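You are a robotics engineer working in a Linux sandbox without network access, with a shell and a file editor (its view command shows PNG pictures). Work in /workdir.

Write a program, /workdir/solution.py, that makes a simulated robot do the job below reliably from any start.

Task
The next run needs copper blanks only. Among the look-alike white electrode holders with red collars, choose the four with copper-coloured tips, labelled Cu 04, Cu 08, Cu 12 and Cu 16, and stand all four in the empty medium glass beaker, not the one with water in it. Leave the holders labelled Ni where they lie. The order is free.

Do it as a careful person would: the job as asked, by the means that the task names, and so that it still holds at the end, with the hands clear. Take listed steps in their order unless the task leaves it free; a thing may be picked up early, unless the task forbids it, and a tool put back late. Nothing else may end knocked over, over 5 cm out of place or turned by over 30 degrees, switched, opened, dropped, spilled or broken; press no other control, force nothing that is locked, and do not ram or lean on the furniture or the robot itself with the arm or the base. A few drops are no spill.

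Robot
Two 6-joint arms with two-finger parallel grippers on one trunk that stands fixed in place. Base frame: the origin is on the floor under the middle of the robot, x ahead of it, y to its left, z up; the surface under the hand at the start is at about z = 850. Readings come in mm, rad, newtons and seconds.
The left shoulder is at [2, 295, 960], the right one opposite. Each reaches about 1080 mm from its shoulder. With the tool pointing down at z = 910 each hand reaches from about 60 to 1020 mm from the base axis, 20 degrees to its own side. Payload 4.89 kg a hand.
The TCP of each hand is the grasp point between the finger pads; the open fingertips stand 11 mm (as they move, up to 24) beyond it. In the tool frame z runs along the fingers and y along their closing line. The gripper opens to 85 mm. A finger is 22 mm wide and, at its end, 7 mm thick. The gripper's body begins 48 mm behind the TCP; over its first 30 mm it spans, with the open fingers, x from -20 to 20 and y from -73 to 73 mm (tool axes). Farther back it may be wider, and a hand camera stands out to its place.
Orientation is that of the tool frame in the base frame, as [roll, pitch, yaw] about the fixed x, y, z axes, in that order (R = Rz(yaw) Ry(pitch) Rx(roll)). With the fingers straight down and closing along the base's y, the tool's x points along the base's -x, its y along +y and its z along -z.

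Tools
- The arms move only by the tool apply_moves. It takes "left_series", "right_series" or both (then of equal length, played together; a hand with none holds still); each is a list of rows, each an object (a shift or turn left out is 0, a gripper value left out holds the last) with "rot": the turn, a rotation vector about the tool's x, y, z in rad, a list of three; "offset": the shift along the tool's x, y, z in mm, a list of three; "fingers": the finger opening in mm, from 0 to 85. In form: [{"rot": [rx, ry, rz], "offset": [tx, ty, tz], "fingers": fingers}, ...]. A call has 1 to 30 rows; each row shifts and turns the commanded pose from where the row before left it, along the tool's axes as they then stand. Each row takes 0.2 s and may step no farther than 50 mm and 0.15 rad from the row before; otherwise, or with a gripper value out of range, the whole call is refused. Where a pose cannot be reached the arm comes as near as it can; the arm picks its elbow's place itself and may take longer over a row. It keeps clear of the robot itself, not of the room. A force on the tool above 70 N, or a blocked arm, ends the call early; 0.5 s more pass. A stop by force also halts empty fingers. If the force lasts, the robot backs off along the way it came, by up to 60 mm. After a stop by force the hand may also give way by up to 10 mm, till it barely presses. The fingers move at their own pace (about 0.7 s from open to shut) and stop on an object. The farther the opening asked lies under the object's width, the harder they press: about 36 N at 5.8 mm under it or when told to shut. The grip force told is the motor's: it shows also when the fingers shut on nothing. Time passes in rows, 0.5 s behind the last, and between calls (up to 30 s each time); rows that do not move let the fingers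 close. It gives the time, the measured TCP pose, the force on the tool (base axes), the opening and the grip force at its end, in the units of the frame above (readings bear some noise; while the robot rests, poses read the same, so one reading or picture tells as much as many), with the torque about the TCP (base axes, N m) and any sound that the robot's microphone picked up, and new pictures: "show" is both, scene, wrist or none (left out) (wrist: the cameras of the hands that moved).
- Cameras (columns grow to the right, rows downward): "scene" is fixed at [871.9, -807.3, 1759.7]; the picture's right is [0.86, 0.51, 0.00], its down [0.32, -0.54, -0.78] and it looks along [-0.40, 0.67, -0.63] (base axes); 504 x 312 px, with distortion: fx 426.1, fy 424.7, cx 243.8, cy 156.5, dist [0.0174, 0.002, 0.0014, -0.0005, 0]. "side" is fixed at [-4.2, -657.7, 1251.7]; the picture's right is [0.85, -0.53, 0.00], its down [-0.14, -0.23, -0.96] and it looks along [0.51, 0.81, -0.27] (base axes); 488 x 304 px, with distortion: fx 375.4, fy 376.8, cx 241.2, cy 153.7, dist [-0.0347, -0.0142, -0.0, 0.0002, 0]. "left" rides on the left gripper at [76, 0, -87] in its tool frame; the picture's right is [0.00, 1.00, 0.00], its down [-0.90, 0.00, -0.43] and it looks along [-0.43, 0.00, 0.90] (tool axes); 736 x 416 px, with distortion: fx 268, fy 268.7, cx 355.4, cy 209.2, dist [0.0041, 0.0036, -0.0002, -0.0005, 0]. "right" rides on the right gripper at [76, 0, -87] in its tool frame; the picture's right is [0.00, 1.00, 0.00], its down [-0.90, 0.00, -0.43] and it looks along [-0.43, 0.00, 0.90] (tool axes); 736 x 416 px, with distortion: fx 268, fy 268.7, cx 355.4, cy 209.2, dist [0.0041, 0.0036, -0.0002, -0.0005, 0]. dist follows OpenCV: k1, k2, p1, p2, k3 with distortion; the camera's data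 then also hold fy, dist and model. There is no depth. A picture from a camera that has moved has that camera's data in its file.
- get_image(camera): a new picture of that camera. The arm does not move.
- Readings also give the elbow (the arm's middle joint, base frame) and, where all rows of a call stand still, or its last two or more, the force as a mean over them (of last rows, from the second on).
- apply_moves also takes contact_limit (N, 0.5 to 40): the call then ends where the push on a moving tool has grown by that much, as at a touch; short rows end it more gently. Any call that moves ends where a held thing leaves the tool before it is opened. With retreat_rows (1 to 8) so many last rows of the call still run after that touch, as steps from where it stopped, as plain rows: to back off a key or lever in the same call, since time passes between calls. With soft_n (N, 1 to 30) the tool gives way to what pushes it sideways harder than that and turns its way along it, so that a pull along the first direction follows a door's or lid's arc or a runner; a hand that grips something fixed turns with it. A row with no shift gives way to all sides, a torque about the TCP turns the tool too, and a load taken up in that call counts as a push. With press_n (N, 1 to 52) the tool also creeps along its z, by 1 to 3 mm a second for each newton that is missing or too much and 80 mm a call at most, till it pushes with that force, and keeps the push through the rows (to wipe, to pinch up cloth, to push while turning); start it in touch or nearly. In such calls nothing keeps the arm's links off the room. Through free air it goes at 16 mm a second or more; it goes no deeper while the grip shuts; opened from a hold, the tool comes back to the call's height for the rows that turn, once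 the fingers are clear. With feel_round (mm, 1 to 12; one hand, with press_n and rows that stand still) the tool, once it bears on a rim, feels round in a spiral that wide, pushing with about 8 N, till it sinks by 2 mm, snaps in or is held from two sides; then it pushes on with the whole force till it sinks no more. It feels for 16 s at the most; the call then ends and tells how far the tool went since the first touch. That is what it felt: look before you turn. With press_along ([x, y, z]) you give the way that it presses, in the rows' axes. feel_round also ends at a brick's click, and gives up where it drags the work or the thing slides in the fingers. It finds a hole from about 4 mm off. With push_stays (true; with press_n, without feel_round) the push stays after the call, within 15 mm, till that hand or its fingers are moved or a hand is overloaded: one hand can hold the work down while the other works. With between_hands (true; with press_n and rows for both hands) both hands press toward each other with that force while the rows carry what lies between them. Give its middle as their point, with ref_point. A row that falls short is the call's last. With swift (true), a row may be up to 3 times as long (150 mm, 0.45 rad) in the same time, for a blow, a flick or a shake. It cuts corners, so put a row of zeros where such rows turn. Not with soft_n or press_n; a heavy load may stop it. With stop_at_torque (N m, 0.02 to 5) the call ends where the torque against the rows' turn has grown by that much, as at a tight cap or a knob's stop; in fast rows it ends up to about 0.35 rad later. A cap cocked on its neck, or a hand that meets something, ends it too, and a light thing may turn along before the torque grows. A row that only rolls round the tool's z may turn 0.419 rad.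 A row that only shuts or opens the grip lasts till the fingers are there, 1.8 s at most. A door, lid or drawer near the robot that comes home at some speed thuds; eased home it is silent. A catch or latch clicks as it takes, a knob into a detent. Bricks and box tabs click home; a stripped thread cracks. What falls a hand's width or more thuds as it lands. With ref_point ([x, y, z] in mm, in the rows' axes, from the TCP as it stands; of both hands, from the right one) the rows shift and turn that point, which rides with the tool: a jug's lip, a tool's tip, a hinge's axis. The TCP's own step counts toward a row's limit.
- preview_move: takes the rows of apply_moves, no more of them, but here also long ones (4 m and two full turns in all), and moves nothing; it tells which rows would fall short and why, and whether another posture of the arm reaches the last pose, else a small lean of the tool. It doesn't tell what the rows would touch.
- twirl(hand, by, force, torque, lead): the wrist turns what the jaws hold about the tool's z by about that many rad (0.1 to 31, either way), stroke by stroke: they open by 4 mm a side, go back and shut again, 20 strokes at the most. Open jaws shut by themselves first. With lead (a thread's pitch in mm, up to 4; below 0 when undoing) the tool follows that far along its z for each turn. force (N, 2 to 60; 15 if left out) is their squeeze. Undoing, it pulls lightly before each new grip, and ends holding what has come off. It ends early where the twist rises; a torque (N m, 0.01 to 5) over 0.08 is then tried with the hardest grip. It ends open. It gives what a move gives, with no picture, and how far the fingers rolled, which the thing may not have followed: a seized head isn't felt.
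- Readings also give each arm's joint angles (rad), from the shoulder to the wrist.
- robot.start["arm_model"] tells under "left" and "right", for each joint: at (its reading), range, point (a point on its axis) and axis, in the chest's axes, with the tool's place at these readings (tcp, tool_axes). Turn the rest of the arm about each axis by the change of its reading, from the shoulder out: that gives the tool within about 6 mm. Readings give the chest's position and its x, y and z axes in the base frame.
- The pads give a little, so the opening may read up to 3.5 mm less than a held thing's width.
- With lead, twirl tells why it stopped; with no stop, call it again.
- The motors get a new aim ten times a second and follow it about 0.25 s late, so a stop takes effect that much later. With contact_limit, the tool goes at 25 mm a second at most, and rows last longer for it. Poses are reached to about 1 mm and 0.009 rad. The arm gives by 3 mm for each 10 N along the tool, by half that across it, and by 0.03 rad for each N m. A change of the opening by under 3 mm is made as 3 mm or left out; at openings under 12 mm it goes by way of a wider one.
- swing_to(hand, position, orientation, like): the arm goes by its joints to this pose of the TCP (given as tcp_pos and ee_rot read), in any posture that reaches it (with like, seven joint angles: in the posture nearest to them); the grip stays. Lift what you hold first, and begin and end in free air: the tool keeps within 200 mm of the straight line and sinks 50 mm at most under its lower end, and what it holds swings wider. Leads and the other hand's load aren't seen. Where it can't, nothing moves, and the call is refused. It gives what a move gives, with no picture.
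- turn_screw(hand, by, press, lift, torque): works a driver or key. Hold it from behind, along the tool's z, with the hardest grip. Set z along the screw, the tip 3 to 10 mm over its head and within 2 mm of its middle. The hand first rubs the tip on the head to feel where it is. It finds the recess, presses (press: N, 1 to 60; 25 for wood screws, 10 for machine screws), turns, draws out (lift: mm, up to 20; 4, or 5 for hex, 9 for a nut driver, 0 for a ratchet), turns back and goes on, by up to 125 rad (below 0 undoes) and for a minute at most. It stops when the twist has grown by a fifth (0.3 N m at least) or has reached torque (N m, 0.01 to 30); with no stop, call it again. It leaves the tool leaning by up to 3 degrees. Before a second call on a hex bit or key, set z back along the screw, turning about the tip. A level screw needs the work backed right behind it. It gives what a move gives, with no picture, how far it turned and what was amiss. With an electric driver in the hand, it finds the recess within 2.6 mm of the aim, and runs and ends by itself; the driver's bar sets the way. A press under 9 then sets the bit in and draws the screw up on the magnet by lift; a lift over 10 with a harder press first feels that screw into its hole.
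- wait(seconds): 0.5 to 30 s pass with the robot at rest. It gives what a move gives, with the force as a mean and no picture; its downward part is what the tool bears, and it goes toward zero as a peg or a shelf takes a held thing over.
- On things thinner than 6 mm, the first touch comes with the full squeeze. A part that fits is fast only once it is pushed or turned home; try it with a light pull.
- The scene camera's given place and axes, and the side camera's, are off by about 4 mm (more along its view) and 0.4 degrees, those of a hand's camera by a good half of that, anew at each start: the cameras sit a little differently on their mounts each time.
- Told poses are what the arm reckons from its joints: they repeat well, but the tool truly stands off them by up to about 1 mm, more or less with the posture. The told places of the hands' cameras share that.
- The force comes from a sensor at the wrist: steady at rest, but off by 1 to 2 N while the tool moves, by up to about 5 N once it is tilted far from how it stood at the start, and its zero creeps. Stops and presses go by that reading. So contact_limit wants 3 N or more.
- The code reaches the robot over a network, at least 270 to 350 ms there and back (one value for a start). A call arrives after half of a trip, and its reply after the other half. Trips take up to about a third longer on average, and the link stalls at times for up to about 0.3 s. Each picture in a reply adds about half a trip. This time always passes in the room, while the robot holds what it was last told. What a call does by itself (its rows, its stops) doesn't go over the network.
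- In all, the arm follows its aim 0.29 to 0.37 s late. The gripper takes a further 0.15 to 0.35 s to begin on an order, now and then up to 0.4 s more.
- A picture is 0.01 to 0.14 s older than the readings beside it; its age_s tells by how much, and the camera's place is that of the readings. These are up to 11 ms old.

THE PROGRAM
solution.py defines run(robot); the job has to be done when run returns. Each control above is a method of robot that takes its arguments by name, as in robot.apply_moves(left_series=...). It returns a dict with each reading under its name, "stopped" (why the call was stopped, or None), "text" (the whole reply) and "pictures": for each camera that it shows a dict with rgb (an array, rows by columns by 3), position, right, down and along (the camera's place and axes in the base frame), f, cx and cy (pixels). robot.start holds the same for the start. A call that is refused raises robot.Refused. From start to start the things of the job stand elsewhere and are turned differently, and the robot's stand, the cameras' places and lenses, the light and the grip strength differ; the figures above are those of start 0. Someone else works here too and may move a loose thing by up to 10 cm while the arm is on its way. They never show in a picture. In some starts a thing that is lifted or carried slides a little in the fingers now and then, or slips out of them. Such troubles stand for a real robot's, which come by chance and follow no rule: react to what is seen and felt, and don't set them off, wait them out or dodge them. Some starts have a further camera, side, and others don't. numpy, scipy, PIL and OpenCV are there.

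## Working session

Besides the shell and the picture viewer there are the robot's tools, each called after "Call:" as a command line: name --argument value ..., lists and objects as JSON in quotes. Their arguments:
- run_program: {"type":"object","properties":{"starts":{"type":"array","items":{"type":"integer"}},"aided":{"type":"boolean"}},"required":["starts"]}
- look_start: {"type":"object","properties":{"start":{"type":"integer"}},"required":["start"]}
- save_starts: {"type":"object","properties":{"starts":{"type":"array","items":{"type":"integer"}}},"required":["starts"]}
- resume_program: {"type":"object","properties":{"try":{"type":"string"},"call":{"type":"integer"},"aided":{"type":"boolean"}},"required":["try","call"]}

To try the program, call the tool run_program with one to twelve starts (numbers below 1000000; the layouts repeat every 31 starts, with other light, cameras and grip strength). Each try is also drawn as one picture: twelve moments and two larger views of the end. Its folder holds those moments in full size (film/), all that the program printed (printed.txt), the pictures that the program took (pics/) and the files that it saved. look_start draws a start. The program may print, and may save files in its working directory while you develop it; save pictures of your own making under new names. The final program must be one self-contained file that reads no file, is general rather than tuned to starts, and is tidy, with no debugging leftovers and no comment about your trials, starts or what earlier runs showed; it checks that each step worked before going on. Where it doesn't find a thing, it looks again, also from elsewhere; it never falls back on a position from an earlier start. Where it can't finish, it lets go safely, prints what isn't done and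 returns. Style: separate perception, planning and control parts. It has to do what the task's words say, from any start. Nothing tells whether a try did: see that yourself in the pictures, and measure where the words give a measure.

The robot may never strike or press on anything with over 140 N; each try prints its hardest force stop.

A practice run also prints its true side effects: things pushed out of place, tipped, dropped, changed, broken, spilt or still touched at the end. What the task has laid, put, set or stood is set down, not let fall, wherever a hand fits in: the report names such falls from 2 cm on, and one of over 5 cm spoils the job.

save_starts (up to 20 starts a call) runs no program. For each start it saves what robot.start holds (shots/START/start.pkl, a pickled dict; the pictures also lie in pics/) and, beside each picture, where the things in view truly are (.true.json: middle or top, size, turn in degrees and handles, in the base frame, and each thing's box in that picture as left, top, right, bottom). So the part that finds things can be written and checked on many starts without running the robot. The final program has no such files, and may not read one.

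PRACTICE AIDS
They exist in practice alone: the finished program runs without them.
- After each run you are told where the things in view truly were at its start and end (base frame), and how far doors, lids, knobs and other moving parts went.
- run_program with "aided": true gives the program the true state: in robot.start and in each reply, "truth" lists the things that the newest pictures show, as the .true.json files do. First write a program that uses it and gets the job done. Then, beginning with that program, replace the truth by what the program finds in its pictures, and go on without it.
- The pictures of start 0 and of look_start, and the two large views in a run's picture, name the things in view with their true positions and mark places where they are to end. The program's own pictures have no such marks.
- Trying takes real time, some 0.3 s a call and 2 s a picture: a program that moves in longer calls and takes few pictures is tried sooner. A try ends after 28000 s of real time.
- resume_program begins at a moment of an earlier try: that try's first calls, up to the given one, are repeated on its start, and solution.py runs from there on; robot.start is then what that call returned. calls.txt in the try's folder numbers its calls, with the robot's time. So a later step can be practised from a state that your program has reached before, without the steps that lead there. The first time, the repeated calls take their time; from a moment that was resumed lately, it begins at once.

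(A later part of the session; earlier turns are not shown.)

```bash
cd /workdir; cat src/e_beaker.py src/f_plan.py src/g_grasp.py
```

```text
# ------------------------------------------------------------------------------------------------
# Perception: the beaker and what stands in it
# ------------------------------------------------------------------------------------------------

@dataclass(eq=False)
class Beaker:
    middle: np.ndarray              # of the rim
    holders: list = field(default_factory=list)


def rim_likeness(views, middles, count=48):
    """The share of a level circle along which the views show a thin bright line."""
    spokes = direction(np.linspace(0, 2 * np.pi, count, endpoint=False))
    circle = middles[..., None, :] + RIM_RADIUS * spokes
    total = seen = 0.0
    for view in views:
        inner, on, outer = (view.sample(view.shade, circle + step * spokes) for step in (-3, 0, 3))
        murk = np.minimum(*(view.sample(view.murk, circle + step * spokes) for step in (-3, 3)))
        clear = view.sees(circle) & (murk > 0.5)
        line = np.tanh((on - 0.5 * (inner + outer) - 0.4 * np.abs(inner - outer)) / 0.1)
        total = total + (np.maximum(line, -0.15) * clear).sum(-1)
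        seen = seen + clear.sum(-1)
    return total / np.maximum(seen, 0.6 * count * np.clip(len(views), 1, 2))


def rim_candidates(views, middle, half):
    """Places within a square at which a rim of the beaker's size may be, best first."""
    step = 1.5
    grid = level_grid(middle, half + RIM_RADIUS, step, RIM_Z)
    total = seen = np.zeros(grid.shape[:2], np.float32)
    spokes = direction(np.linspace(0, 2 * np.pi, 32, endpoint=False))

    def shifted(image, by):
        matrix = np.array([[1, 0, -by[1] / step], [0, 1, -by[0] / step]])
        return cv2.warpAffine(image, matrix, image.shape[::-1])

    for view in views:
        shade = blur(view.sample(view.shade, grid), 0.5)
        clear = (view.sees(grid) & (np.linalg.norm(grid - view.origin, axis=-1) < SIGHT)
                 & (view.sample(view.murk, grid) > 0.5)).astype(np.float32)
        for spoke in spokes[:16]:
            inner, outer = shifted(shade, -4 * spoke), shifted(shade, 4 * spoke)
            line = np.clip((shade - 0.5 * (inner + outer) - 0.4 * np.abs(inner - outer)) / 0.1,
                           -0.15, 1) * clear
            for way in (-RIM_RADIUS, RIM_RADIUS):
                total, seen = total + shifted(line, way * spoke), seen + shifted(clear, way * spoke)
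    likeness = total / np.maximum(seen, 0.6 * len(spokes) * np.clip(len(views), 1, 2))
    return list(grid[tuple(peaks(likeness.astype(np.float32), 0.1, 20)[:5].T)])


def fit_rim(views, guess):
    """The middle of the rim near the guess, and its likeness."""
    def middles(batch):
        return at_height(guess, RIM_Z) + batch @ np.eye(3)[:2]

    best = search(lambda batch, _: rim_likeness(views, middles(batch)), [2.0, 2.0], 5, 80)
    return middles(best), float(rim_likeness(views, middles(best)))


def find_rims(views, middle, half, least):
    """The middles of rims of the medium beaker's width and height in a square, best first."""
    fits = [fit_rim(views, guess) for guess in rim_candidates(views, middle, half)]
    return [rim for rim, likeness in sorted(fits, key=lambda fit: -fit[1]) if likeness > least]


def shows_rim(view, middle):
    """Whether one view shows the rim at this place."""
    found, likeness = fit_rim([view], middle)
    return likeness > 0.18 and level_distance(found, middle) < 4


def standing_holders(views, rim):
    """The holders in the beaker: red discs at the rim's height, and white lines to its floor."""
    grid = level_grid(rim, 42.0, 1.0, RIM_Z)
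    reds = [np.where(view.sees(grid), view.sample(view.paint, grid)[..., 0], np.nan)
            for view in views]
    red = np.nan_to_num(np.fmin.reduce(reds)).astype(np.float32)
    disc = cv2.getStructuringElement(cv2.MORPH_ELLIPSE, (15, 15)).astype(np.float32)
    inside = np.linalg.norm(grid - rim, axis=-1) < BORE_RADIUS - 3
    tips = level_grid(rim, 30.0, 2.0, FLOOR_Z).reshape(-1, 3)
    tips = tips[np.linalg.norm(flat(tips - rim), axis=1) < BORE_RADIUS - 2]
    holders = []
    while True:
        cover = blur(cv2.filter2D(red, -1, disc / disc.sum()), 1.0) * inside
        if cover.max() < 0.5:
            return holders
        collar = grid[np.unravel_index(cover.argmax(), cover.shape)]
        red[np.linalg.norm(grid - collar, axis=-1) < COLLAR_RADIUS + 1] = 0
        axes = unit(tips - collar)
        lines = collar + axes[:, None] * np.arange(12.0, 78.0, 4.0)[:, None]
        fit = sum(np.minimum(view.sample(view.paint, lines) @ [0.6, 1.0], 0.8).mean(1)
                  for view in views)
        axis = unit(np.exp((fit - fit.max()) / 0.02) @ axes)
        holders.append(Holder(collar - COLLAR * axis, axis))


# ------------------------------------------------------------------------------------------------
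# Planning: poses of the hands, reach and clearance
# ------------------------------------------------------------------------------------------------

@dataclass(eq=False)
class Pose:
    position: np.ndarray
    axes: np.ndarray

    def shifted(self, by):
        return Pose(self.position + by, self.axes)

    def backed(self, distance):
        return self.shifted(-distance * self.axes[:, 2])

    def place(self, local_points):
        return self.position + local_points @ self.axes.T

    def carry(self, local):
        """A holder that is given in the tool frame, in the base frame."""
        return Holder(self.place(local.middle), self.axes @ local.axis)

    def relative(self, holder):
        """A holder that is given in the base frame, in the tool frame."""
        return Holder((holder.middle - self.position) @ self.axes, holder.axis @ self.axes)


def downward(position, yaw=0.0):
    return Pose(np.asarray(position, float), turn(UP, yaw) @ DOWN)


def rest_pose(hand):
    return downward([285.0, SIDE[hand] * 350.0, 1150.0])


def nearer_hand(place):
    return "left" if place[1] > 0 else "right"


def arm_plane(hand, pose):
    """The wrist as seen from the arm's base, and the heading of the arm's plane."""
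    wrist = pose.backed(TOOL_LENGTH).position - ARM_BASE * [1.0, SIDE[hand], 1.0]
    offset = np.arcsin(ARM_OFFSET / max(np.hypot(*wrist[:2]), ARM_OFFSET))
    return wrist, np.arctan2(wrist[1], wrist[0]) + SIDE[hand] * offset


def swing_and_twist(hand, pose):
    """The tool's lean from straight down, and its yaw counted within the last joint's range."""
    normal = np.cross(-UP, pose.axes[:, 2])
    swing = unit(normal) * np.arctan2(np.linalg.norm(normal), -pose.axes[2, 2])
    rest = Rotation.from_rotvec(-swing).as_matrix() @ pose.axes @ DOWN
    heading = arm_plane(hand, pose)[1]
    twist = np.arctan2(rest[1, 0], rest[0, 0]) - heading
    return swing, heading + (twist + np.pi) % (2 * np.pi) - np.pi


def forearm_end(hand, pose):
    """The joint before the wrist as seen from the arm's base, and the arm's level direction."""
    wrist, heading = arm_plane(hand, pose)
    ahead = direction(heading)
    return wrist - WRIST_LINK * unit(np.cross(pose.axes[:, 2], np.cross(UP, ahead))), ahead


def spare_reach(hand, pose):
    joint, ahead = forearm_end(hand, pose)
    return ARM_LENGTH - np.hypot(joint @ ahead, joint[2])


def within_reach(hand, pose):
    """Whether the arm takes this pose with ease, clear of the other hand at its rest and of the
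    tall equipment at the two ends of the bench."""
    wrist, heading = arm_plane(hand, pose)
    x, y, _ = pose.position
    return (spare_reach(hand, pose) > 12 and wrist @ direction(heading) > 110
            and abs(swing_and_twist(hand, pose)[1] - heading) < np.radians(166)
            and level_distance(pose.position, rest_pose(OTHER[hand]).position) > 180
            and SIDE[hand] * y > -340
            and abs(y) < np.interp(x, [560, 740, 850, 900], [440, 330, 170, 0]))


def way_between(hand, start, end, stride, turn_stride=0.13):
    """Poses along a straight way, on which the last joint stays within its range."""
    (swing_a, twist_a), (swing_b, twist_b) = (swing_and_twist(hand, p) for p in (start, end))
    angle = np.linalg.norm(swing_b - swing_a) + abs(twist_b - twist_a)
    length = np.linalg.norm(end.position - start.position)
    count = int(max(length / stride, angle / turn_stride)) + 1
    return [Pose(start.position + t * (end.position - start.position),
                 Rotation.from_rotvec(swing_a + t * (swing_b - swing_a)).as_matrix()
                 @ turn(UP, np.degrees(twist_a + t * (twist_b - twist_a))) @ DOWN)
            for t in np.arange(1, count + 1) / count]


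def gripper_profile(opening):
    """Rows of a place along the tool's z and the gripper's half widths along y and x there."""
    half, sunk = opening / 2, 13.5 * (opening / OPEN) ** 2.5
    return np.array([(-92, 62 + 0.13 * opening, 20), (-64, 64 + 0.11 * opening, 20),
                     (-22 - sunk, half + 31, 17), (-10 - sunk, half + 9, FINGER_WIDTH / 2),
                     (FINGER_REACH - sunk, half + FINGER_THICKNESS, FINGER_WIDTH / 2)])


@lru_cache(maxsize=None)
def hand_outline(opening):
    """Points on the outside of a hand with its camera, in the tool frame."""
    profile, points = gripper_profile(opening), []
    for z in np.linspace(profile[0, 0], profile[-1, 0], 15):
        y, x = (np.interp(z, profile[:, 0], profile[:, k]) for k in (1, 2))
        points += [(a * x, b * y, z) for a in (-1, 0, 1) for b in (-1, -0.5, 0, 0.5, 1)]
    spokes = direction(np.linspace(0, 2 * np.pi, 16, endpoint=False))
    for z in range(-80, -320, -20):
        points += list(spokes * (39 if z > -140 else 47) + z * UP)
    box = np.array(list(product((-23, 0, 23), (-23, 0, 23), (2, -28))), float)
    points += list(CAMERA_AT + box @ turn([0, 1, 0], -25.5).T)
    return np.array(points)


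def arm_outline(hand, pose, opening):
    """Points on the outside of a hand and on the underside of its wrist."""
    joint, ahead = forearm_end(hand, pose)
    joint = joint + ARM_BASE * [1.0, SIDE[hand], 1.0]
    outward = SIDE[hand] * np.cross(UP, ahead)
    wrist = [joint + along * outward + 60.0 * (np.sin(angle) * ahead - np.cos(angle) * UP)
             for along in range(-50, 200, 40) for angle in np.linspace(-1.5, 1.5, 7)]
    return np.vstack([pose.place(hand_outline(opening)), wrist])


def overhead(pose, outline):
    """The pose, lifted as far as it takes to bring an outline clear of everything on the table."""
    return pose.shifted(UP * max(CLEAR_Z - pose.place(outline)[:, 2].min(), 0.0))


def viewpoints(hand, target, height, spread, yaw=0.0):
    """Up to two poses from which a hand's camera sees a place, from one side and from the other."""
    def pose(back, aside):
        return downward(at_height(target, height) + turn(UP, yaw) @ [back, aside, 0.0], yaw)

    chosen = []
    for way in (1, -1):
        options = (pose(back, share * way * SIDE[hand] * spread)
                   for share in (1.0, 0.6, 0.25, -0.2) for back in (25.0, -5.0, -35.0))
        chosen += [option for option in options if within_reach(hand, option)][:1]
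    return chosen


def beaker_clearance(points, beaker):
    """How far points keep from the beaker and from the pins that stand out of it."""
    out = np.linalg.norm(flat(points - beaker.middle), axis=-1) - (RIM_RADIUS + 5)
    over = points[..., 2] - (RIM_Z + (28 if beaker.holders else 2))
    outside = np.hypot(np.maximum(out, 0), np.maximum(over, 0))
    return float(np.min(outside + np.minimum(np.maximum(out, over), 0)))


# ------------------------------------------------------------------------------------------------
# Planning: picking up, handing over and setting down
# ------------------------------------------------------------------------------------------------

TAKE_STATION = COLLAR_TOP - 3.0     # the fingertips that take a pin end on reach this far
TAKE_OPENING = 32.0
OFFER_Z = TABLE_Z + 185.0
LET_GO = 6.0                        # by this much the fingers open to let go


@dataclass(eq=False)
class Grasp:
    hand: str
    flip: float                     # 1 has the camera on the collar's side, -1 on the tip's
    tilt: float                     # degrees by which the hand leans toward the tip
    station: float
    opening: float

    def pose(self, holder):
        """The fingers across the holder, as deep as the table lets them go."""
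        level = unit(np.cross(UP, holder.axis))
        z = turn(level, self.tilt) @ -UP
        tipward = np.cross(z, level)
        aside = -7.0 * np.clip(self.tilt / 30.0, -1, 1)
        point = holder.at(self.station) + aside * tipward
        room = (point[2] - TABLE_Z - 1.0 - FINGER_WIDTH / 2 * abs(tipward[2])) / -z[2]
        return Pose(point - (FINGER_REACH - min(room, 13.5)) * z, frame(z, -self.flip * tipward))


def is_end_on(held):
    return held.axis[2] > 0.9


def can_be_taken(held):
    """Whether a second hand can reach the pin of a holder that is held like this."""
    if not np.cos(np.radians(131)) < held.axis[2] < np.cos(np.radians(64)):
        return False
    points = hand_outline(10) - held.middle
    stations, radii = points @ held.axis, np.linalg.norm(np.cross(points, held.axis), axis=1)
    profile = gripper_profile(TAKE_OPENING)
    needed = np.interp(stations - TAKE_STATION + FINGER_REACH, profile[:, 0], profile[:, 1])
    return bool(np.all((stations > TAKE_STATION + 3) | (radii > needed + 10)))


def serving_reach(hand, beaker):
    """The reach that a hand has to spare with a holder hanging over the beaker."""
    pose = downward(at_height(beaker.middle, CLEAR_Z + 132.0))
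    return spare_reach(hand, pose) - 35.0 if within_reach(hand, pose) else -1.0


def prop_clearance(points, holder):
    """How far points keep from whatever bears the raised half of a sloping holder."""
    if abs(holder.axis[2]) < 0.17:
        return np.inf
    rising = np.sign(holder.axis[2]) * holder.axis
    from_edge = points - (holder.middle + 15.0 * rising)
    return float(np.maximum(-from_edge @ unit(flat(rising)), from_edge[:, 2]).min())


def plan_grasp(holder, beaker, neighbours, failed, at_hand=None):
    """The best way to pick a holder up, or None. One that allows a hand-over is preferred."""
    best, least = None, np.inf
    for hand, *shape in product(SIDE, (1, -1), (0, 10, -10, 20, -20, 35, -35, 50, -50),
                                (0.0, -3.0, 7.0, 15.0, -12.0, 33.0, COLLAR), (30.0, 22.0)):
        grasp = Grasp(hand, *shape)
        pose = grasp.pose(holder)
        serving = serving_reach(OTHER[hand], beaker)
        direct = serving > 0 and can_be_taken(pose.relative(holder))
        cost = (abs(grasp.tilt) / 10 + abs(grasp.station) / 8 + 1.5 * (grasp.flip < 0)
                + 2.0 * (grasp.opening < 30) + 1.0 * (hand != at_hand)
                - SIDE[hand] * holder.middle[1] / 400
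                + (max(70 - serving, 0) / 40 if direct else 9.0)
                + 6.0 * sum(np.linalg.norm(pose.position - other) < 7 for other in failed))
        if cost >= least:
            continue
        outline = np.vstack([hand_outline(grasp.opening),
                             pose.relative(holder).at([PIN_END, TIP_END])])
        if not (within_reach(hand, pose) and within_reach(hand, overhead(pose, outline))):
            continue
        points = arm_outline(hand, pose, grasp.opening)
        to_beaker = beaker_clearance(points, beaker)
        bulk = points[np.linalg.norm(points - pose.position, axis=1) > 60]
        if to_beaker < 2 or bulk[:, 2].min() < TABLE_Z + 30:
            continue
        to_others = min((other.distance(points).min() for other in neighbours), default=np.inf)
        cost += (0.8 * max(12 - to_beaker, 0) + 2.0 * max(10 - to_others, 0)
                 + 1.5 * np.clip(5 - prop_clearance(points, holder), 0, 12))
        if cost < least:
            best, least = grasp, cost
    return best


def free_spot(beaker, holders, clutter):
    """A bare place on the table that both hands reach."""
    spots = np.array(list(product(range(350, 441, 15), range(-150, 151, 15), [TABLE_Z])), float)
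    things = np.vstack([clutter] + [holder.at(np.linspace(PIN_END, TIP_END, 5))
                                    for holder in holders])
    room = np.linalg.norm(flat(spots - beaker.middle), axis=1) - 75.0
    if len(things):
        room = np.minimum(room, np.linalg.norm(flat(spots[:, None] - things), axis=2).min(1))
    off_middle = np.linalg.norm(spots[:, :2] - [390.0, 0.0], axis=1)
    return spots[np.argmax(np.minimum(room, 90.0) - 0.2 * off_middle)]


def offering_pose(hand, held, spot):
    """The hand and the holder as the two arms of a V, with the pin toward the other hand."""
    local = frame(UP + held.axis, held.axis - UP)
    axes = frame(-UP, np.array([0.0, SIDE[hand], 0.0])) @ local.T
    return Pose(at_height(spot, OFFER_Z) - axes @ held.middle, axes)


def taking_pose(holder):
    return Pose(holder.at(TAKE_STATION - FINGER_REACH), frame(holder.axis, -AHEAD))


def gauging_poses(hand, spot):
    """A pose for the hand with a holder end on, and one from which the other sees its side."""
    holder = Holder(at_height(spot, OFFER_Z), unit([0.0, -SIDE[hand], -1.0]))
    axes = frame([0.0, SIDE[hand], -1.0], -holder.axis)
    return taking_pose(holder), Pose(holder.middle, axes).backed(85.0)


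def laying_pose(hand, held, spot, beaker):
    """A pose in which the holder touches the table at the spot, as level as the hand allows."""
    angle = np.degrees(np.arctan2(held.axis[0], held.axis[2]))
    if is_end_on(held):
        lean = turn(AHEAD, -60.0 * SIDE[hand]) @ DOWN
    else:
        lean = DOWN @ turn([0, 1, 0], np.sign(angle) * 88.0 - angle)
    options = []
    for yaw in range(-180, 180, 30):
        pose = Pose(np.zeros(3), turn(UP, yaw) @ lean)
        holder = pose.carry(held)
        lowest = min(pose.place(hand_outline(10))[:, 2].min(), holder.at(TIP_END)[2],
                     holder.at(COLLAR)[2] - COLLAR_RADIUS)
        pose = pose.shifted(spot - at_height(holder.middle, lowest))
        if within_reach(hand, pose):
            room = beaker_clearance(arm_outline(hand, pose, 30.0), beaker)
            options.append((min(room, 30.0) - abs(yaw) / 30, pose))
    return max(options, key=lambda option: option[0])[1] if options else None


def standing_room(pose, held, beaker, shifts):
    """For level shifts of a pose: the gap that the holder keeps from the beaker's wall, and the
    one that it and the fingers keep from the holders in the beaker."""
    holder = pose.carry(held)
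    half = np.array([FINGER_WIDTH / 2, PIN_RADIUS + FINGER_THICKNESS + LET_GO / 2])
    parts = holder.at([COLLAR, BODY_END, TIP_END])
    radii = np.array([COLLAR_RADIUS, BODY_RADIUS + 0.5, 5.0])
    from_middle = np.linalg.norm(flat(parts + shifts[:, None] - beaker.middle), axis=2)
    to_wall, to_others = (BORE_RADIUS - radii - from_middle).min(1), np.inf
    stations = np.array([-59, -50, -40, -34, -28, -15, 0, 15, 30, 45, 57], float)
    widths = np.interp(stations, [-50, -40, -28, -15, 45, 57], [1, 7.5, 7.5, 5, 5.5, 3])
    for other in beaker.holders:
        points = other.at(stations) - shifts[:, None]
        to_body = np.minimum(holder.distance(points, PIN_END - 20) - BODY_RADIUS - 0.5,
                             holder.distance(points, PIN_END - 20, COLLAR_END) - COLLAR_RADIUS)
        local = (points - pose.position) @ pose.axes
        beyond = np.concatenate([np.abs(local[..., :2]) - half, local[..., 2:] - FINGER_REACH], -1)
        to_fingers = np.linalg.norm(np.maximum(beyond, 0), axis=-1) + np.minimum(beyond.max(-1), 0)
        to_others = np.minimum(to_others, (np.minimum(to_body, to_fingers) - widths).min(1))
    return to_wall, to_others


def plan_standing(hand, held, beaker, blocked):
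    """The pose that sets the holder's tip on a free part of the beaker's floor, or None.

    The holder leans a little toward the wall, so that it comes to rest there and leaves the
    middle to the next ones. `blocked` are places, from the rim's middle, where one met something.
    """
    spots = level_grid([0, 0], 24.0, 1.2, 0.0).reshape(-1, 3)
    spots = spots[np.linalg.norm(spots, axis=1) < BORE_RADIUS - COLLAR_RADIUS]
    collars = [flat(other.at(COLLAR) - beaker.middle) for other in beaker.holders]
    apart = np.min([np.linalg.norm(spots - collar, axis=1) for collar in collars]
                   + [np.full(len(spots), 50.0)], axis=0)
    shunned = sum(np.exp(-np.sum((spots - place) ** 2, axis=1) / 150.0) for place in blocked)
    upright = frame(held.axis, AHEAD).T
    best, most = None, -np.inf
    for yaw, lean, sway in product(range(-180, 180, 10), (-10, -5, 5, 10), (0, -7, 7)):
        pose = Pose(np.zeros(3), turn(UP, yaw) @ turn([0, 1, 0], lean) @ turn(AHEAD, sway)
                    @ DOWN @ upright)
        collar, tip = pose.carry(held).at([COLLAR, TIP_END])
        pose = pose.shifted(at_height(beaker.middle - collar, FLOOR_Z - tip[2]))
        to_wall, to_others = standing_room(pose, held, beaker, spots)
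        leaning = unit(flat(collar - tip))
        outward, askew = (spots + flat(tip - collar)) @ leaning, spots @ np.cross(UP, leaning)
        merit = (1.5 * np.minimum(to_wall, 4.0) + np.minimum(to_others, 5.0) + 0.2 * outward
                 - 0.15 * np.abs(askew) + 0.1 * apart - 5.0 * shunned - abs(sway) / 8
                 - abs(yaw) / 400)
        if merit.max() > most:
            pose = pose.shifted(spots[merit.argmax()])
            if within_reach(hand, pose) and within_reach(hand, entry_pose(pose, held)):
                best, most = pose, merit.max()
    return best


def entry_pose(pose, held):
    """A standing pose drawn back along the holder till its tip is clear of everything."""
    axis = pose.axes @ held.axis
    return pose.shifted(axis * (CLEAR_Z - FLOOR_Z) / axis[2])
```

```bash
cd /workdir; cat src/m_control.py src/n_job.py
```

```text
# ------------------------------------------------------------------------------------------------
# Control: the arms
# ------------------------------------------------------------------------------------------------

PIN_WIDTHS, BODY_WIDTHS = (0.9, 5.0), (5.0, 17.0)       # as the fingers may read them


class Setback(Exception):
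    """A step did not work."""


class Arm:
    """One arm with its gripper and camera."""

    def __init__(self, robot, hand):
        self.robot, self.hand = robot, hand
        self.reading = robot.start
        self.aim = self.pose
        self.mount = np.zeros(6)
        self.held = None            # the holder in the fingers, in the tool frame
        self.width = 0.0            # its width where they grip it
        self.ring = None            # where the camera showed its ring when it was last measured

    @property
    def pose(self):
        return Pose(np.array(self.reading[self.hand + "_tcp_pos"], float),
                    Rotation.from_euler("xyz", self.reading[self.hand + "_ee_rot"]).as_matrix())

    @property
    def opening(self):
        return self.reading[self.hand + "_grip_width"]

    @property
    def outline(self):
        points = hand_outline(round(min(max(self.opening, 0.0), OPEN)))
        if self.held is None:
            return points
        return np.vstack([points, self.held.at(np.linspace(PIN_END, TIP_END, 9))])

    def look(self):
        picture = self.robot.get_image(camera=self.hand)["pictures"][self.hand]
        return View({**picture, "opening": self.opening, "holding": self.held is not None},
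                    self.mount)

    def look_from(self, poses):
        views = []
        for pose in poses:
            self.travel(pose, OPEN if self.held is None else None)
            views.append(self.look())
        return views

    def play(self, rows, **options):
        try:
            self.reading = self.robot.apply_moves(**{self.hand + "_series": rows}, **options)
        except self.robot.Refused as refusal:
            raise Setback(f"a move of the {self.hand} hand was refused: {refusal}") from refusal
        return self.reading["stopped"]

    def grip(self, holder, widths):
        """Shut the fingers on a part of a holder. True if it feels as wide as it should."""
        before = self.opening
        self.play([{"fingers": 0.0}, {}])
        self.refresh()
        if not min(widths) < self.opening < max(widths):
            self.open_to(before)
            return False
        local = self.pose.relative(holder)
        self.held = Holder(local.middle * [1, 0, 1], unit(local.axis * [1, 0, 1]))
        self.width = self.opening
        return True

    def open_to(self, opening):
        opening = min(opening, OPEN)
        for _ in range(3):
            self.play([{"fingers": opening}, {}])
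            if self.opening > opening - 2.5:
                return
        raise Setback(f"the {self.hand} fingers did not open")

    def let_go(self, by):
        self.held = None
        self.open_to(self.opening + by)

    def refresh(self):
        self.reading = self.robot.wait(seconds=0.5)
        if self.opening < 0.4 * self.width:
            self.held = None

    def check_grip(self):
        self.refresh()
        if self.held is None:
            raise Setback(f"the holder slipped out of the {self.hand} hand")

    def measure_held(self, onlooker, along, aside, swing):
        """See with both hands' cameras how the holder sits. It can slide and swing only in the
        plane of the pads; the arguments are the doubts about that."""
        self.check_grip()
        views = [self.look(), onlooker.look()]
        holder, _ = fit_holder(views, self.pose.carry(self.held), (along, 0.5, aside),
                               (0.01, swing), self.pose.axes[:, 1],
                               PIN if is_end_on(self.held) else 0.0)
        self.held, self.ring = self.pose.relative(holder), ring_level(views[0], holder)

    def has_slid(self, view):
        return abs(ring_level(view, self.pose.carry(self.held)) - self.ring) > 0.013

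    def drive(self, goal, stride, fingers=None, **options):
        """Go straight toward a pose. Returns why the arm stopped early, or None."""
        poses = [self.aim] + way_between(self.hand, self.aim, goal, stride)
        rows = [{"offset": ((b.position - a.position) @ a.axes).tolist(),
                 "rot": Rotation.from_matrix(a.axes.T @ b.axes).as_rotvec().tolist()}
                for a, b in zip(poses, poses[1:])]
        if fingers is not None:
            rows[0]["fingers"] = fingers
        stopped = None
        while rows and not stopped:
            stopped, rows = self.play(rows[:30], **options), rows[30:]
        miss = self.pose.position - goal.position
        skew = Rotation.from_matrix(self.pose.axes @ goal.axes.T).as_rotvec()
        if not stopped and (np.linalg.norm(miss) > 5 or np.linalg.norm(skew) > 0.05):
            stopped = "the pose was not reached"
        # Rows count from the commanded pose, which the readings tell only with some scatter.
        trust = 1.0 if stopped else 0.3
        self.aim = Pose(goal.position + trust * miss,
                        Rotation.from_rotvec(trust * skew).as_matrix() @ goal.axes)
        return stopped

    def move(self, goal, stride=40.0, fingers=None):
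        """Go straight to a pose through free air."""
        stopped = self.drive(goal, stride, fingers)
        if stopped:
            raise Setback(f"the {self.hand} hand stopped on its way: {stopped}")

    def feel(self, goal, stride):
        """Go slowly toward a pose. True if the hand touched something and stopped."""
        return bool(self.drive(goal, stride, contact_limit=3.5))

    def travel(self, goal, fingers=None):
        """Go to a pose by a way that leads over everything near the work."""
        lowest = min((self.outline @ pose.axes[2]).min()
                     for pose in [self.aim] + way_between(self.hand, self.aim, goal, 200.0))
        height = CLEAR_Z - lowest
        stride = 40.0 if self.held is None else 30.0
        if self.aim.position[2] < height - 5:
            self.move(Pose(at_height(self.aim.position, height), self.aim.axes), stride)
        if goal.position[2] < height - 5:
            self.move(Pose(at_height(goal.position, height), goal.axes), stride, fingers)
        self.move(goal, stride, fingers)

    def park(self):
        rest = rest_pose(self.hand)
        if np.linalg.norm(self.aim.position - rest.position) > 5:
            self.travel(rest, OPEN if self.held is None else None)

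    def withdraw(self):
        """Draw the empty hand back from whatever it is at."""
        if self.aim.position[2] < rest_pose(self.hand).position[2] - 50:
            self.open_to(max(self.opening, 2 * LET_GO))
            self.drive(self.aim.backed(45.0), 15.0)


# ------------------------------------------------------------------------------------------------
# Control: the job
# ------------------------------------------------------------------------------------------------

# Poses of the left hand for a survey (x, y, z, yaw). The first five also calibrate its camera.
SURVEY = [(380, 300, 1150, 0), (400, 220, 1040, -75), (430, 160, 1040, 0), (400, 140, 1040, 75),
          (400, 40, 1130, 0), (600, 20, 1110, 0), (620, 160, 1110, 0), (540, 300, 1150, 0)]
SURVEY_SHIFTS = [(0, 0, 0, 0), (-60, -15, 10, 12), (45, -25, 30, -14)]
BEAKER_VIEWS = [(60.0, 0.0, 0.0), (120.0, 20.0, 90.0), (110.0, 70.0, 0.0)]      # spread, rise, yaw
BENCH = np.array([500.0, 0.0, TABLE_Z])
MAYBE_RIM, RIM = 0.22, 0.36         # likenesses, as seen from afar and from near
MAYBE_COPPER, COPPER = 4.0, 7.5     # tints, as seen from afar and from near
MOST_STEPS, MOST_SETBACKS, MOST_MISHAPS = 60, 14, 4


class Job:
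    """What is known of the bench, and the steps that get the holders into the beaker."""

    def __init__(self, robot):
        self.arms = {hand: Arm(robot, hand) for hand in SIDE}
        self.beaker = None
        self.lying = {}             # the holders on the bench, with their tints
        self.clutter = np.empty((0, 3))
        self.passed_over = []       # holders that a close look showed to be nickel
        self.least_tint = MAYBE_COPPER      # that earns a holder a close look
        self.failed_grasps = []
        self.blocked = []           # places in the beaker where the holder in hand met something
        self.mishaps = 0            # setbacks in a row with the holder in hand
        self.surveys = self.stood = 0

    def other(self, arm):
        return self.arms[OTHER[arm.hand]]

    def count(self):
        return len(self.beaker.holders) if self.beaker else 0

    # Looking

    def survey(self):
        """Look over the bench with both hands, from other places than the last time."""
        shift = SURVEY_SHIFTS[self.surveys % len(SURVEY_SHIFTS)]
        self.surveys += 1
        views = []
        for hand, arm in self.arms.items():
            self.other(arm).park()
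            poses = [downward([x, SIDE[hand] * y, z], SIDE[hand] * yaw)
                     for x, y, z, yaw in np.add(SURVEY, shift)]
            pictures = [view.picture for view in arm.look_from(poses)]
            mount = fit_mount(pictures[:5], (420.0, SIDE[hand] * 170.0))
            if mount is not None:
                arm.mount = mount
            views += [View(picture, arm.mount) for picture in pictures]
        self.find_beaker(find_rims(views, BENCH, 450.0, MAYBE_RIM)[:2])
        self.clutter = red_things(views, [400.0, 0.0], 240.0)
        self.lying = {holder: copper_tint(views, holder)
                      for holder in find_holders(views, BENCH, 600.0)
                      if level_distance(holder.middle, self.beaker.middle) > BORE_RADIUS}

    def find_beaker(self, places):
        """Look closely for the beaker where it last was, and then at these places."""
        known = self.beaker
        for beaker in ([known] if known else []) + [Beaker(place) for place in places]:
            self.beaker = beaker
            if attempt(self.look_into_beaker, self.arms[nearer_hand(beaker.middle)]):
                return
        self.beaker = known
        raise Setback("the medium beaker was not found")

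    def locate_beaker(self, arm):
        """Find the beaker, also if it has been moved. Returns views from close over it."""
        self.other(arm).park()
        height = max(overhead(downward(BENCH), arm.outline).position[2] + 5.0, RIM_Z + 115.0)
        for spread, rise, yaw in BEAKER_VIEWS:
            for _ in range(3):
                before = self.beaker.middle
                views = arm.look_from(viewpoints(arm.hand, before, height + rise, spread,
                                                 SIDE[arm.hand] * yaw))
                rims = find_rims(views, before, 115.0, RIM)
                if not rims:
                    break
                self.beaker.middle = rims[0]
                if level_distance(before, rims[0]) < 15 and shows_rim(views[-1], rims[0]):
                    return views
        raise Setback("the beaker is not where it was expected")

    def look_into_beaker(self, arm):
        views = self.locate_beaker(arm)
        self.beaker.holders = standing_holders(views, self.beaker.middle)

    def candidates(self):
        """The lying holders that may be copper ones, the likeliest first."""
        return sorted((holder for holder, tint in self.lying.items() if tint > self.least_tint
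                       and all(holder.apart(other) > 10 for other in self.passed_over)),
                      key=lambda holder: -self.lying[holder])

    def inspect(self, arm, guess):
        """Look at a holder from both sides. Returns its pose, if it is there, and its tint."""
        yaw = (np.degrees(np.arctan2(guess.axis[1], guess.axis[0])) + 90.0) % 180.0 - 90.0
        self.other(arm).park()
        views = arm.look_from(viewpoints(arm.hand, guess.middle, CLEAR_Z + 20.0, 130.0, yaw))
        holder = min(find_holders(views, guess.at(COLLAR), 20.0), key=guess.apart, default=None)
        if holder is None or holder.apart(guess) > 25:
            return None, 0.0
        holder = fit_in_depth(views, holder)
        tint = copper_tint(views, holder)
        if abs(tint - COPPER) < 2.5:
            views += arm.look_from(viewpoints(arm.hand, holder.middle, CLEAR_Z + 15.0, 80.0, yaw))
            holder = fit_in_depth(views, holder)
            tint = copper_tint(views, holder)
        return holder, tint

    # Handling

    def choose_grasp(self, holder, at_hand=None):
        neighbours = [other for other in self.lying if other.apart(holder) > 12]
        return plan_grasp(holder, self.beaker, neighbours, self.failed_grasps, at_hand)

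    def fetch(self, guess):
        """Pick a holder up, if a close look shows a copper tip."""
        del self.lying[guess]
        grasp = self.choose_grasp(guess)
        arm = self.arms[grasp.hand if grasp else nearer_hand(guess.middle)]
        holder, tint = self.inspect(arm, guess)
        if holder is None:
            print("A holder is not where it was seen; it will be looked for again.")
            return
        if tint < COPPER:
            self.passed_over.append(holder)
            return
        if level_distance(holder.middle, self.beaker.middle) < 260:
            over = within_reach(arm.hand, downward(at_height(self.beaker.middle, RIM_Z + 115.0)))
            self.locate_beaker(arm if over else self.other(arm))
        grasp = self.choose_grasp(holder, arm.hand)
        if grasp is None:
            raise Setback("a copper holder lies where no hand gets at it")
        self.pick(self.arms[grasp.hand], holder, grasp)

    def pick(self, arm, holder, grasp):
        """Go down to a holder, aim anew from close by, and lift it."""
        self.other(arm).park()
        pose = grasp.pose(holder)
        arm.travel(overhead(pose, hand_outline(grasp.opening)), grasp.opening)
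        if arm.feel(pose.shifted(30.0 * UP), 4.0):
            self.failed_grasps.append(pose.position)
            raise Setback("the hand met something on its way down")
        holder, contrasts = fit_holder([arm.look()], holder, (2.5, 2.5, 0.7), (0.04, 0.01))
        pose = grasp.pose(holder)
        self.failed_grasps.append(pose.position)
        if not is_holder(contrasts):
            raise Setback("the holder is no longer under the hand")
        if arm.feel(pose.shifted(16.0 * UP), 4.0) or arm.feel(pose, 2.0):
            if arm.pose.position[2] - pose.position[2] > min(holder.middle[2] - TABLE_Z - 2, 10):
                raise Setback("the fingers met something beside the holder")
            arm.move(arm.pose.shifted(0.5 * UP))
        if not arm.grip(holder, BODY_WIDTHS):
            raise Setback("the fingers did not get the holder")
        arm.move(arm.aim.shifted(25.0 * UP), 8.0)
        arm.move(overhead(arm.aim, arm.outline), 25.0)
        arm.check_grip()
        self.failed_grasps.pop()

    def hand_over(self, giver):
        """The other hand takes the holder by its pin, end on."""
        taker = self.other(giver)
        taker.park()
        spot = free_spot(self.beaker, self.lying, self.clutter)
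        giver.travel(offering_pose(giver.hand, giver.held, spot))
        giver.check_grip()
        taker.travel(taking_pose(giver.pose.carry(giver.held)).backed(70.0), TAKE_OPENING)
        giver.measure_held(taker, along=6.0, aside=4.0, swing=0.12)
        if not can_be_taken(giver.held):
            raise Setback("the holder has slid too far to be handed over")
        holder = giver.pose.carry(giver.held)
        pose = taking_pose(holder)
        taker.move(pose.backed(45.0), 15.0)
        if taker.feel(pose, 5.0):
            raise Setback("the second hand met something before the pin")
        if not taker.grip(holder, PIN_WIDTHS):
            taker.move(pose.backed(4.0))
            if not taker.grip(holder, PIN_WIDTHS):
                raise Setback("the second hand did not get the pin")
        giver.let_go(20.0)
        giver.move(giver.aim.backed(60.0), 20.0)
        taker.measure_held(giver, along=4.0, aside=3.0, swing=0.06)

    def gauge(self, arm):
        """Show the holder to the other hand, to see anew how it sits."""
        onlooker = self.other(arm)
        onlooker.park()
        shown, looking = gauging_poses(arm.hand, free_spot(self.beaker, self.lying, self.clutter))
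        arm.travel(shown)
        onlooker.travel(looking.backed(40.0), TAKE_OPENING)
        onlooker.move(looking, 15.0)
        arm.measure_held(onlooker, along=6.0, aside=4.0, swing=0.15)
        if not is_end_on(arm.held):
            raise Setback("the holder has swung too far to be stood up")

    def stand(self, arm):
        """Lower the holder into the beaker till it touches the floor, and let go."""
        if self.mishaps:
            self.gauge(arm)
        self.look_into_beaker(arm)
        pose = plan_standing(arm.hand, arm.held, self.beaker, self.blocked)
        if pose is None:
            self.mishaps = MOST_MISHAPS
            raise Setback("the hand does not reach into the beaker")
        axis = pose.axes @ arm.held.axis
        entry = entry_pose(pose, arm.held)
        arm.travel(entry)
        arm.check_grip()
        view = arm.look()
        if arm.has_slid(view):
            raise Setback("the holder has slid in the fingers")
        if not shows_rim(view, self.beaker.middle):
            raise Setback("the beaker is no longer under the hand")
        if not arm.feel(pose.shifted(-22.0 * axis), 3.0):
            arm.feel(pose.shifted(5.0 * axis), 1.0)
        arm.check_grip()
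        if (pose.position - arm.pose.position) @ axis > 11.0 + 2.0 * len(self.blocked):
            self.blocked.append(flat(pose.carry(arm.held).at(COLLAR) - self.beaker.middle))
            arm.move(entry, 6.0)
            raise Setback("the holder met something on its way into the beaker")
        arm.let_go(LET_GO)
        arm.move(arm.aim.backed(45.0), 6.0)
        self.stood, self.blocked = self.stood + 1, []
        before = self.count()
        self.look_into_beaker(arm)
        if self.count() <= before:
            raise Setback("the holder does not show in the beaker")

    def lay_down(self, arm):
        """Lay the holder on a bare part of the table."""
        self.other(arm).park()
        spot = free_spot(self.beaker, self.lying, self.clutter)
        pose = laying_pose(arm.hand, arm.held, spot, self.beaker)
        if pose is not None:
            arm.travel(overhead(pose, arm.outline))
            arm.check_grip()
        if pose is None or arm.feel(pose.shifted(20.0 * UP), 4.0):
            self.clutter = np.vstack([self.clutter, spot])
            raise Setback("the holder could not be laid down at this spot")
        if arm.feel(pose.shifted(-3.0 * UP), 1.5):
            arm.move(arm.pose.shifted(0.5 * UP))
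        laid = arm.pose.carry(arm.held)
        arm.let_go(2 * LET_GO)
        arm.move(arm.aim.backed(30.0), 10.0)
        self.lying[Holder(at_height(laid.middle, TABLE_Z + 6.0), unit(flat(laid.axis)))] = np.inf

    # The order of the steps

    def carry_on(self, arm):
        """Take the holder in this hand one step farther."""
        if self.mishaps >= MOST_MISHAPS:
            self.lay_down(arm)
        elif is_end_on(arm.held):
            self.stand(arm)
        elif can_be_taken(arm.held) and serving_reach(OTHER[arm.hand], self.beaker) > 0:
            self.hand_over(arm)
        else:
            self.lay_down(arm)
        self.mishaps = 0

    def step(self):
        """Do what comes next. Returns True once the job is done."""
        laden = [arm for arm in self.arms.values() if arm.held is not None]
        candidates = self.candidates()
        if laden:
            self.carry_on(laden[0])
        elif self.count() >= WANTED and (self.stood >= WANTED or not candidates):
            return True
        elif candidates:
            self.fetch(candidates[0])
        else:
            self.survey()
            if self.count() < WANTED and not self.candidates():
                self.passed_over, self.least_tint = [], -np.inf
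                raise Setback("no further copper holder was found")
        return False

    def recover(self):
        """After a setback: forget what may have changed, and get the empty hands clear."""
        for arm in self.arms.values():
            arm.refresh()
        empty = [arm for arm in self.arms.values() if arm.held is None]
        if len(empty) == len(self.arms):
            self.lying, self.mishaps, self.blocked = {}, 0, []
        else:
            self.mishaps += 1
        for arm in empty:
            attempt(arm.withdraw)

    def work(self):
        """Returns True if the job got done."""
        setbacks = 0
        for _ in range(MOST_STEPS):
            try:
                if self.step():
                    return True
            except Setback as setback:
                print(f"Setback: {setback}.")
                self.recover()
                setbacks += 1
                if setbacks == MOST_SETBACKS:
                    break
        return False

    def finish(self):
        """Lay down what is still held, and take the hands away."""
        for arm, _ in product(self.arms.values(), range(MOST_MISHAPS)):
            if arm.held is not None and not attempt(self.lay_down, arm):
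                self.recover()
        for arm in self.arms.values():
            attempt(arm.park)


def attempt(action, *arguments):
    """Returns whether the action worked."""
    try:
        action(*arguments)
    except Setback as setback:
        print(f"Setback: {setback}.")
        return False
    return True


def run(robot):
    job = Job(robot)
    try:
        done = job.work()
    finally:
        job.finish()
    if done:
        print(f"Done: {WANTED} copper holders stand in the beaker.")
    else:
        print(f"Not done: only {job.count()} of {WANTED} copper holders were seen in the beaker.")
```

```bash
cd /workdir; cat dev/debug.py dev/mk.sh dev/build.sh dev/x3.py dev/util.py dev/brief.py dev/t_sur.py dev/mont.py
```

```text
# ---- development logging ----
import pickle, builtins, time as _t
np.set_printoptions(suppress=True, precision=2, linewidth=200)
LOG = open('log.txt', 'w', buffering=1); N = [0]; CALLS = [0]; T0 = [_t.time()]; TAG = ['x']
def log(*a): builtins.print(*a, file=LOG)
def print(*a): builtins.print(*a); log('PRINT', *a)
def _f(x):
    if isinstance(x, Holder): return f'H({x.middle.round(1)} {x.axis.round(3)})'
    if isinstance(x, Pose): return f'P({x.position.round(1)} z{x.axes[:,2].round(2)} x{x.axes[:,0].round(2)})'
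    if isinstance(x, Arm): return x.hand
    if isinstance(x, (View, Job)): return ''
    if isinstance(x, (list, tuple)): return '[' + ' '.join(_f(y) for y in x[:8]) + ']'
    if isinstance(x, float): return f'{x:.2f}'
    return str(x)
def _wrap(name, args=False):
    f = globals()[name]
    def g(*a, **k):
        t = _t.time(); r = f(*a, **k)
        if TAG[0] != 'survey' or name not in ('copper_tint', 'fit_rim'): log('  ', name, _f(a) if args else '', '->', _f(r), f'{_t.time()-t:.1f}s')
        return r
    globals()[name] = g
for n in ('fit_mount', 'find_rims', 'fit_in_depth', 'standing_holders', 'plan_grasp', 'plan_standing', 'copper_tint', 'free_spot', 'find_holders'): _wrap(n)
_fr = find_rims
def find_rims(views, *a):
    r = _fr(views, *a); log('   rimscore', [round(float(rim_likeness(views, m)), 2) for m in r]); return r
_sr = shows_rim
def shows_rim(view, middle):
    f, l = fit_rim([view], middle); r = _sr(view, middle); log('   shows_rim', f - middle, round(l, 2), r); return r
_ps = plan_standing
def plan_standing(hand, held, beaker, blocked):
    p = _ps(hand, held, beaker, blocked)
    if p is not None: log('   room', '%.1f/%.1f' % tuple(np.min(x) for x in standing_room(p, held, beaker, np.zeros((1, 3)))), 'collar/tip', (p.carry(held).at([COLLAR, TIP_END]) - beaker.middle)[:, :2].ravel(), 'others', [(h.at([COLLAR, TIP_END]) - beaker.middle)[:, :2].ravel().round() for h in beaker.holders])
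    return p
def _wrapm(cls, name, tag=False):
    f = getattr(cls, name)
    def g(self, *a, **k):
        if tag: TAG[0] = name
        log(name.upper(), _f(a), 't', max(x.reading['time'] for x in self.arms.values()))
        r = f(self, *a, **k)
        if name == 'survey': log('   lying', [(h.middle.round().astype(int).tolist(), round(t, 1)) for h, t in self.lying.items()])
        return r
    setattr(cls, name, g)
for n in ('survey', 'fetch', 'gauge', 'hand_over', 'stand', 'lay_down', 'recover', 'finish'): _wrapm(Job, n, True)
_look = Arm.look
def look(self):
    v = _look(self); N[0] += 1
    p = dict(v.picture); p['png'] = cv2.imencode('.png', p.pop('rgb'))[1]
    pickle.dump({**p, 'cam': self.hand, 'mount': self.mount, 'pose': (self.pose.position, self.pose.axes), 'held': self.held and (self.held.middle, self.held.axis), 'truth': self.robot.last_truth}, open(f'p_{N[0]:03d}_{TAG[0]}.pkl', 'wb'))
    if TAG[0] != 'survey':
        log('   pic', N[0], self.hand, self.pose.position)
        if self.robot.last_truth: log('      T', [(t['name'][0], t['centre'], t.get('tilt')) for t in self.robot.last_truth if t['name'] == 'medium beaker' or (t['name'] == 'electrode holder' and t['centre'][2] > 885 and t['centre'][0] < 800)])
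    return v
Arm.look = look
_mh = Arm.measure_held
def measure_held(self, *a, **k):
    b = self.held; r = _mh(self, *a, **k); log('   held', self.hand, _f(b), '->', _f(self.held), 'world', self.pose.carry(self.held).middle, 'w', self.opening); return r
Arm.measure_held = measure_held
_feel = Arm.feel
def feel(self, goal, *a, **k):
    r = _feel(self, goal, *a, **k); log('   feel', self.hand, goal.position, r, 'miss', self.pose.position - goal.position, 'F', self.reading[self.hand + '_force'], 'w', self.opening); return r
Arm.feel = feel
_hs = Arm.has_slid
def has_slid(self, view):
    log('   slid px', round((ring_level(view, self.pose.carry(self.held)) - self.ring) * view.focal[1], 1)); return _hs(self, view)
Arm.has_slid = has_slid
class Spy:
    def __init__(s, r): s.r = r; s.last_truth = None
    def __getattr__(s, n):
        f = getattr(s.r, n)
        if n not in ('apply_moves', 'get_image', 'wait'): return f
        def g(**k):
            CALLS[0] += 1
            if _t.time() - T0[0] > 1200 or CALLS[0] > 900: log('ABORT'); raise SystemExit('dev abort')
            r = f(**k)
            if n == 'get_image': s.last_truth = r.get('truth')
            else:
                for l in r['text'].split('\n'):
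                    if l and not l.startswith(('time:', 'left_', 'right_', 'chest ', 'left joints', 'right joints')) and 'mean' not in l: log('      TEXT', r['time'], l[:200])
                for h in SIDE:
                    rows = k.get(h + '_series')
                    if rows and 'offset' not in rows[0]: log('   fingers', h, rows[0], r[h + '_grip_width'], r[h + '_force'])
            return r
        return g
_run = run
def run(robot):
    _run(Spy(robot))
#!/bin/bash
cd /workdir; dev/build.sh; cat dev/sol.py dev/debug.py "$@" > solution.py
#!/bin/bash
cd /workdir; cat src/[a-y]_*.py > dev/sol.py
# practice only: rearrange the bench first
_run3 = _run
def _run(robot):
    rng = np.random.default_rng(int(robot.start['pictures']['scene']['rgb'].sum()))
    job = Job(robot); job.survey(); b = job.beaker.middle
    for _ in range(1000):
        to = b + rng.uniform(70, 100) * direction(rng.normal(0, BIAS))
        if min(h.distance(at_height(to, h.middle[2])) for h in job.lying) > 47 and min(np.linalg.norm(flat(job.clutter - to), axis=1)) > 45: break
    arm = job.arms[nearer_hand(b + to)]; job.other(arm).park()
    p = downward(at_height(b, 952) + [0, 34, 0]); arm.travel(p, 30.0); arm.play([{"fingers": 0.0}, {}])
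    arm.move(p.shifted(45 * UP), 10); arm.move(p.shifted(45 * UP + to - b), 10); arm.feel(p.shifted(to - b - UP), 2.5); arm.open_to(30); arm.move(arm.aim.shifted(70 * UP), 10)
    job.beaker.middle = to; log('PRINT MOVED beaker', b.round(), to.round())
    for h in list(rng.permutation(np.array(job.candidates()[:4], object)))[:2]:
        if not attempt(job.fetch, h): job.recover(); break
        arm = [a for a in job.arms.values() if a.held is not None]
        if not arm: continue
        arm = arm[0]; rack = np.median([o.middle[0] for o in job.lying if o.middle[0] > 790]) - 162
        for _ in range(3000):
            spot = at_height(h.middle, TABLE_Z) + rng.uniform(30, 110) * direction(rng.uniform(-3.14, 3.14))
            p = laying_pose(arm.hand, arm.held, spot, job.beaker)
            if p is None: continue
            R = turn(UP, rng.uniform(-120, 120)); p = Pose(spot + R @ (p.position - spot), R @ p.axes); g = p.carry(arm.held); pts = g.at(np.linspace(-59, 59, 12))
            if within_reach(arm.hand, p) and beaker_clearance(np.vstack([pts, arm_outline(arm.hand, p, 24.0)]), job.beaker) > 0 and pts[:, 0].max() < rack - 5 and min(o.distance(pts).min() for o in job.lying) > 27: break
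        arm.travel(overhead(p, arm.outline)); arm.feel(p.shifted(2 * UP), 4.0); arm.let_go(10); arm.move(arm.aim.backed(30), 10); job.lying[g] = 0
        log('PRINT MOVED holder', g.middle.round(), g.axis.round(1))
    job.finish(); robot.start = robot.wait(seconds=0.5)
    _run3(robot)
BIAS = 0.6
import pickle,glob,numpy as np,cv2,time,sys
np.set_printoptions(suppress=True,precision=2,linewidth=200)
from sol import *
def L(f):
    P=pickle.load(open(f,'rb'))
    if 'png' in P: P['rgb']=cv2.imdecode(P.pop('png'),1)
    if 'opening' not in P: P['opening']=P['read'].get(P['cam']+'_grip_width',85)
    P['file']=f
    return P
def pics(d,pat='*'): return [L(f) for f in sorted(glob.glob(f'{d}/p_*_{pat}.pkl'))]
def pv(d,n):
    p=L(glob.glob(f'{d}/p_{n:03d}_*.pkl')[0]); return View(p,p['mount'])
import sys,re,glob
for d in sys.argv[1:]:
    out=[]; L=open(d+'/log.txt').read().split('\n'); b=None; st=None
    for l in L:
        if re.match(r'(SURVEY|FETCH|GAUGE|HAND_OVER|STAND|LAY_DOWN|RECOVER)',l): st=l[:2]; out.append({'SU':'\n  SURVEY','FE':'\n  P','GA':'GAUGE','HA':'H','ST':'S','LA':'LAY','RE':'REC'}[st])
        elif l.startswith('PRINT'): out.append('<'+l[6:]+'>')
        elif 'copper_tint' in l: out.append('cu'+l.split()[2])
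        elif 'slid px' in l and abs(float(l.split()[-1]))>2: out.append('slid'+l.split()[-1])
        elif l.startswith('ABORT'): out.append(l)
        elif 'rimscore' in l and (eval(l[11:])+[0])[0]<0.45: out.append('rim'+l[12:].replace(' ',''))
        elif 'plan_grasp' in l and any('cu' in o for o in out[-2:]) and 'P' not in out[-1]: m=re.findall(r"=('?[-\w.]+)",l); out.append(','.join(x.strip("'")[:4].replace('.0','') for x in m))
        elif 'room' in l: out.append('room'+l.split()[1])
        elif 'standing_holders' in l: out.append('n%d'%l.count('H('))
        elif l.startswith('   feel') and ' True ' in l: out.append('touch%s'%re.search(r'miss \[(.*?)\]',l).group(1).split()[2])
        elif 'TEXT' in l and 'changed by as much' not in l: out.append('{'+l.strip()[5:120]+'}')
        elif 'fit_mount' in l and 'None' in l: out.append('NOMOUNT')
        elif 'shows_rim' in l and 'False' in l: out.append('norim')
        elif l.startswith('   held'):
            a,c=[[float(x) for x in m.split()] for m in re.findall(r'H\(\[(.*?)\]',l)]
            e=[round(y-x) for x,y in zip(a,c)]
            if max(map(abs,e))>=3: out.append('d'+str(e).replace(' ',''))
        elif "T [('m'" in l or ", ('m'" in l:
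            m=re.search(r"\('m', \[(.*?), (.*?), .*?\], (.*?)\)",l); p=(float(m.group(1)),float(m.group(2)))
            if b and abs(p[0]-b[0])+abs(p[1]-b[1])>3: out.append('BEAKER(%d,%d)'%(p[0]-b[0],p[1]-b[1]))
            b=p
    T=[l for l in L if l.startswith('      T ')]
    if T: out.append('tilts '+' '.join(re.findall(r"\('e', \[.*?\], (\d+)",T[-1])))
    print(d,' '.join(out))
from util import *
import sol
for d in sorted(glob.glob('runs/005_*')):
    P=pics(d); M={p['cam']:p['mount'] for p in P}
    T=pickle.load(open(d+'/truth.pkl','rb'))
    V=[View(p,M[p['cam']]) for p in P if 'survey' in p['file']]
    t1=time.time()
    H=find_holders(V,np.array([500,0,850.]),600); t2=time.time()
    o=min([np.array(t['centre']) for t in T if t['name']=='electrode holder' and t['centre'][2]<860],key=lambda h:h[1])-np.array([371,-130,856.])
    C=np.array([(371,-130,856),(431,190,856),(660,100,870),(660,-116,870),(371,330,856),(660,-8,870)])+o
    B=[min(H,key=lambda h:np.linalg.norm(h.middle-c)) for c in C]
    print(d[-2:],[round(np.linalg.norm(h.middle-c)) for h,c in zip(B,C)],[round(copper_tint(V,h),1) for h in B],[np.round(h.middle-o).astype(int).tolist() for h in H if h not in B and (h.middle-o)[0]<800],[round(copper_tint(V,h),1) for h in H if h not in B],round(t2-t1,1))
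import sys,pickle,cv2,numpy as np
def load(f):
    if f.endswith('.pkl'):
        P=pickle.load(open(f,'rb')); return (cv2.imdecode(P['png'],1) if 'png' in P else P['rgb'])[:,:,::-1].copy()
    return cv2.imread(f)
out=sys.argv[1]; cols=int(sys.argv[2]); sc=float(sys.argv[3]); fs=sys.argv[4:]
ims=[cv2.resize(load(f),None,fx=sc,fy=sc,interpolation=cv2.INTER_CUBIC if sc>=1 else cv2.INTER_AREA) for f in fs]
H=max(i.shape[0] for i in ims);W=max(i.shape[1] for i in ims)
M=np.zeros((H*((len(ims)+cols-1)//cols),W*cols,3),np.uint8)
for k,(i,f) in enumerate(zip(ims,fs)):
    cv2.putText(i,f.split('/')[-1],(5,15),0,0.45,(0,255,255),1)
    M[k//cols*H:k//cols*H+i.shape[0],k%cols*W:k%cols*W+i.shape[1]]=i
cv2.imwrite(out,M)
```

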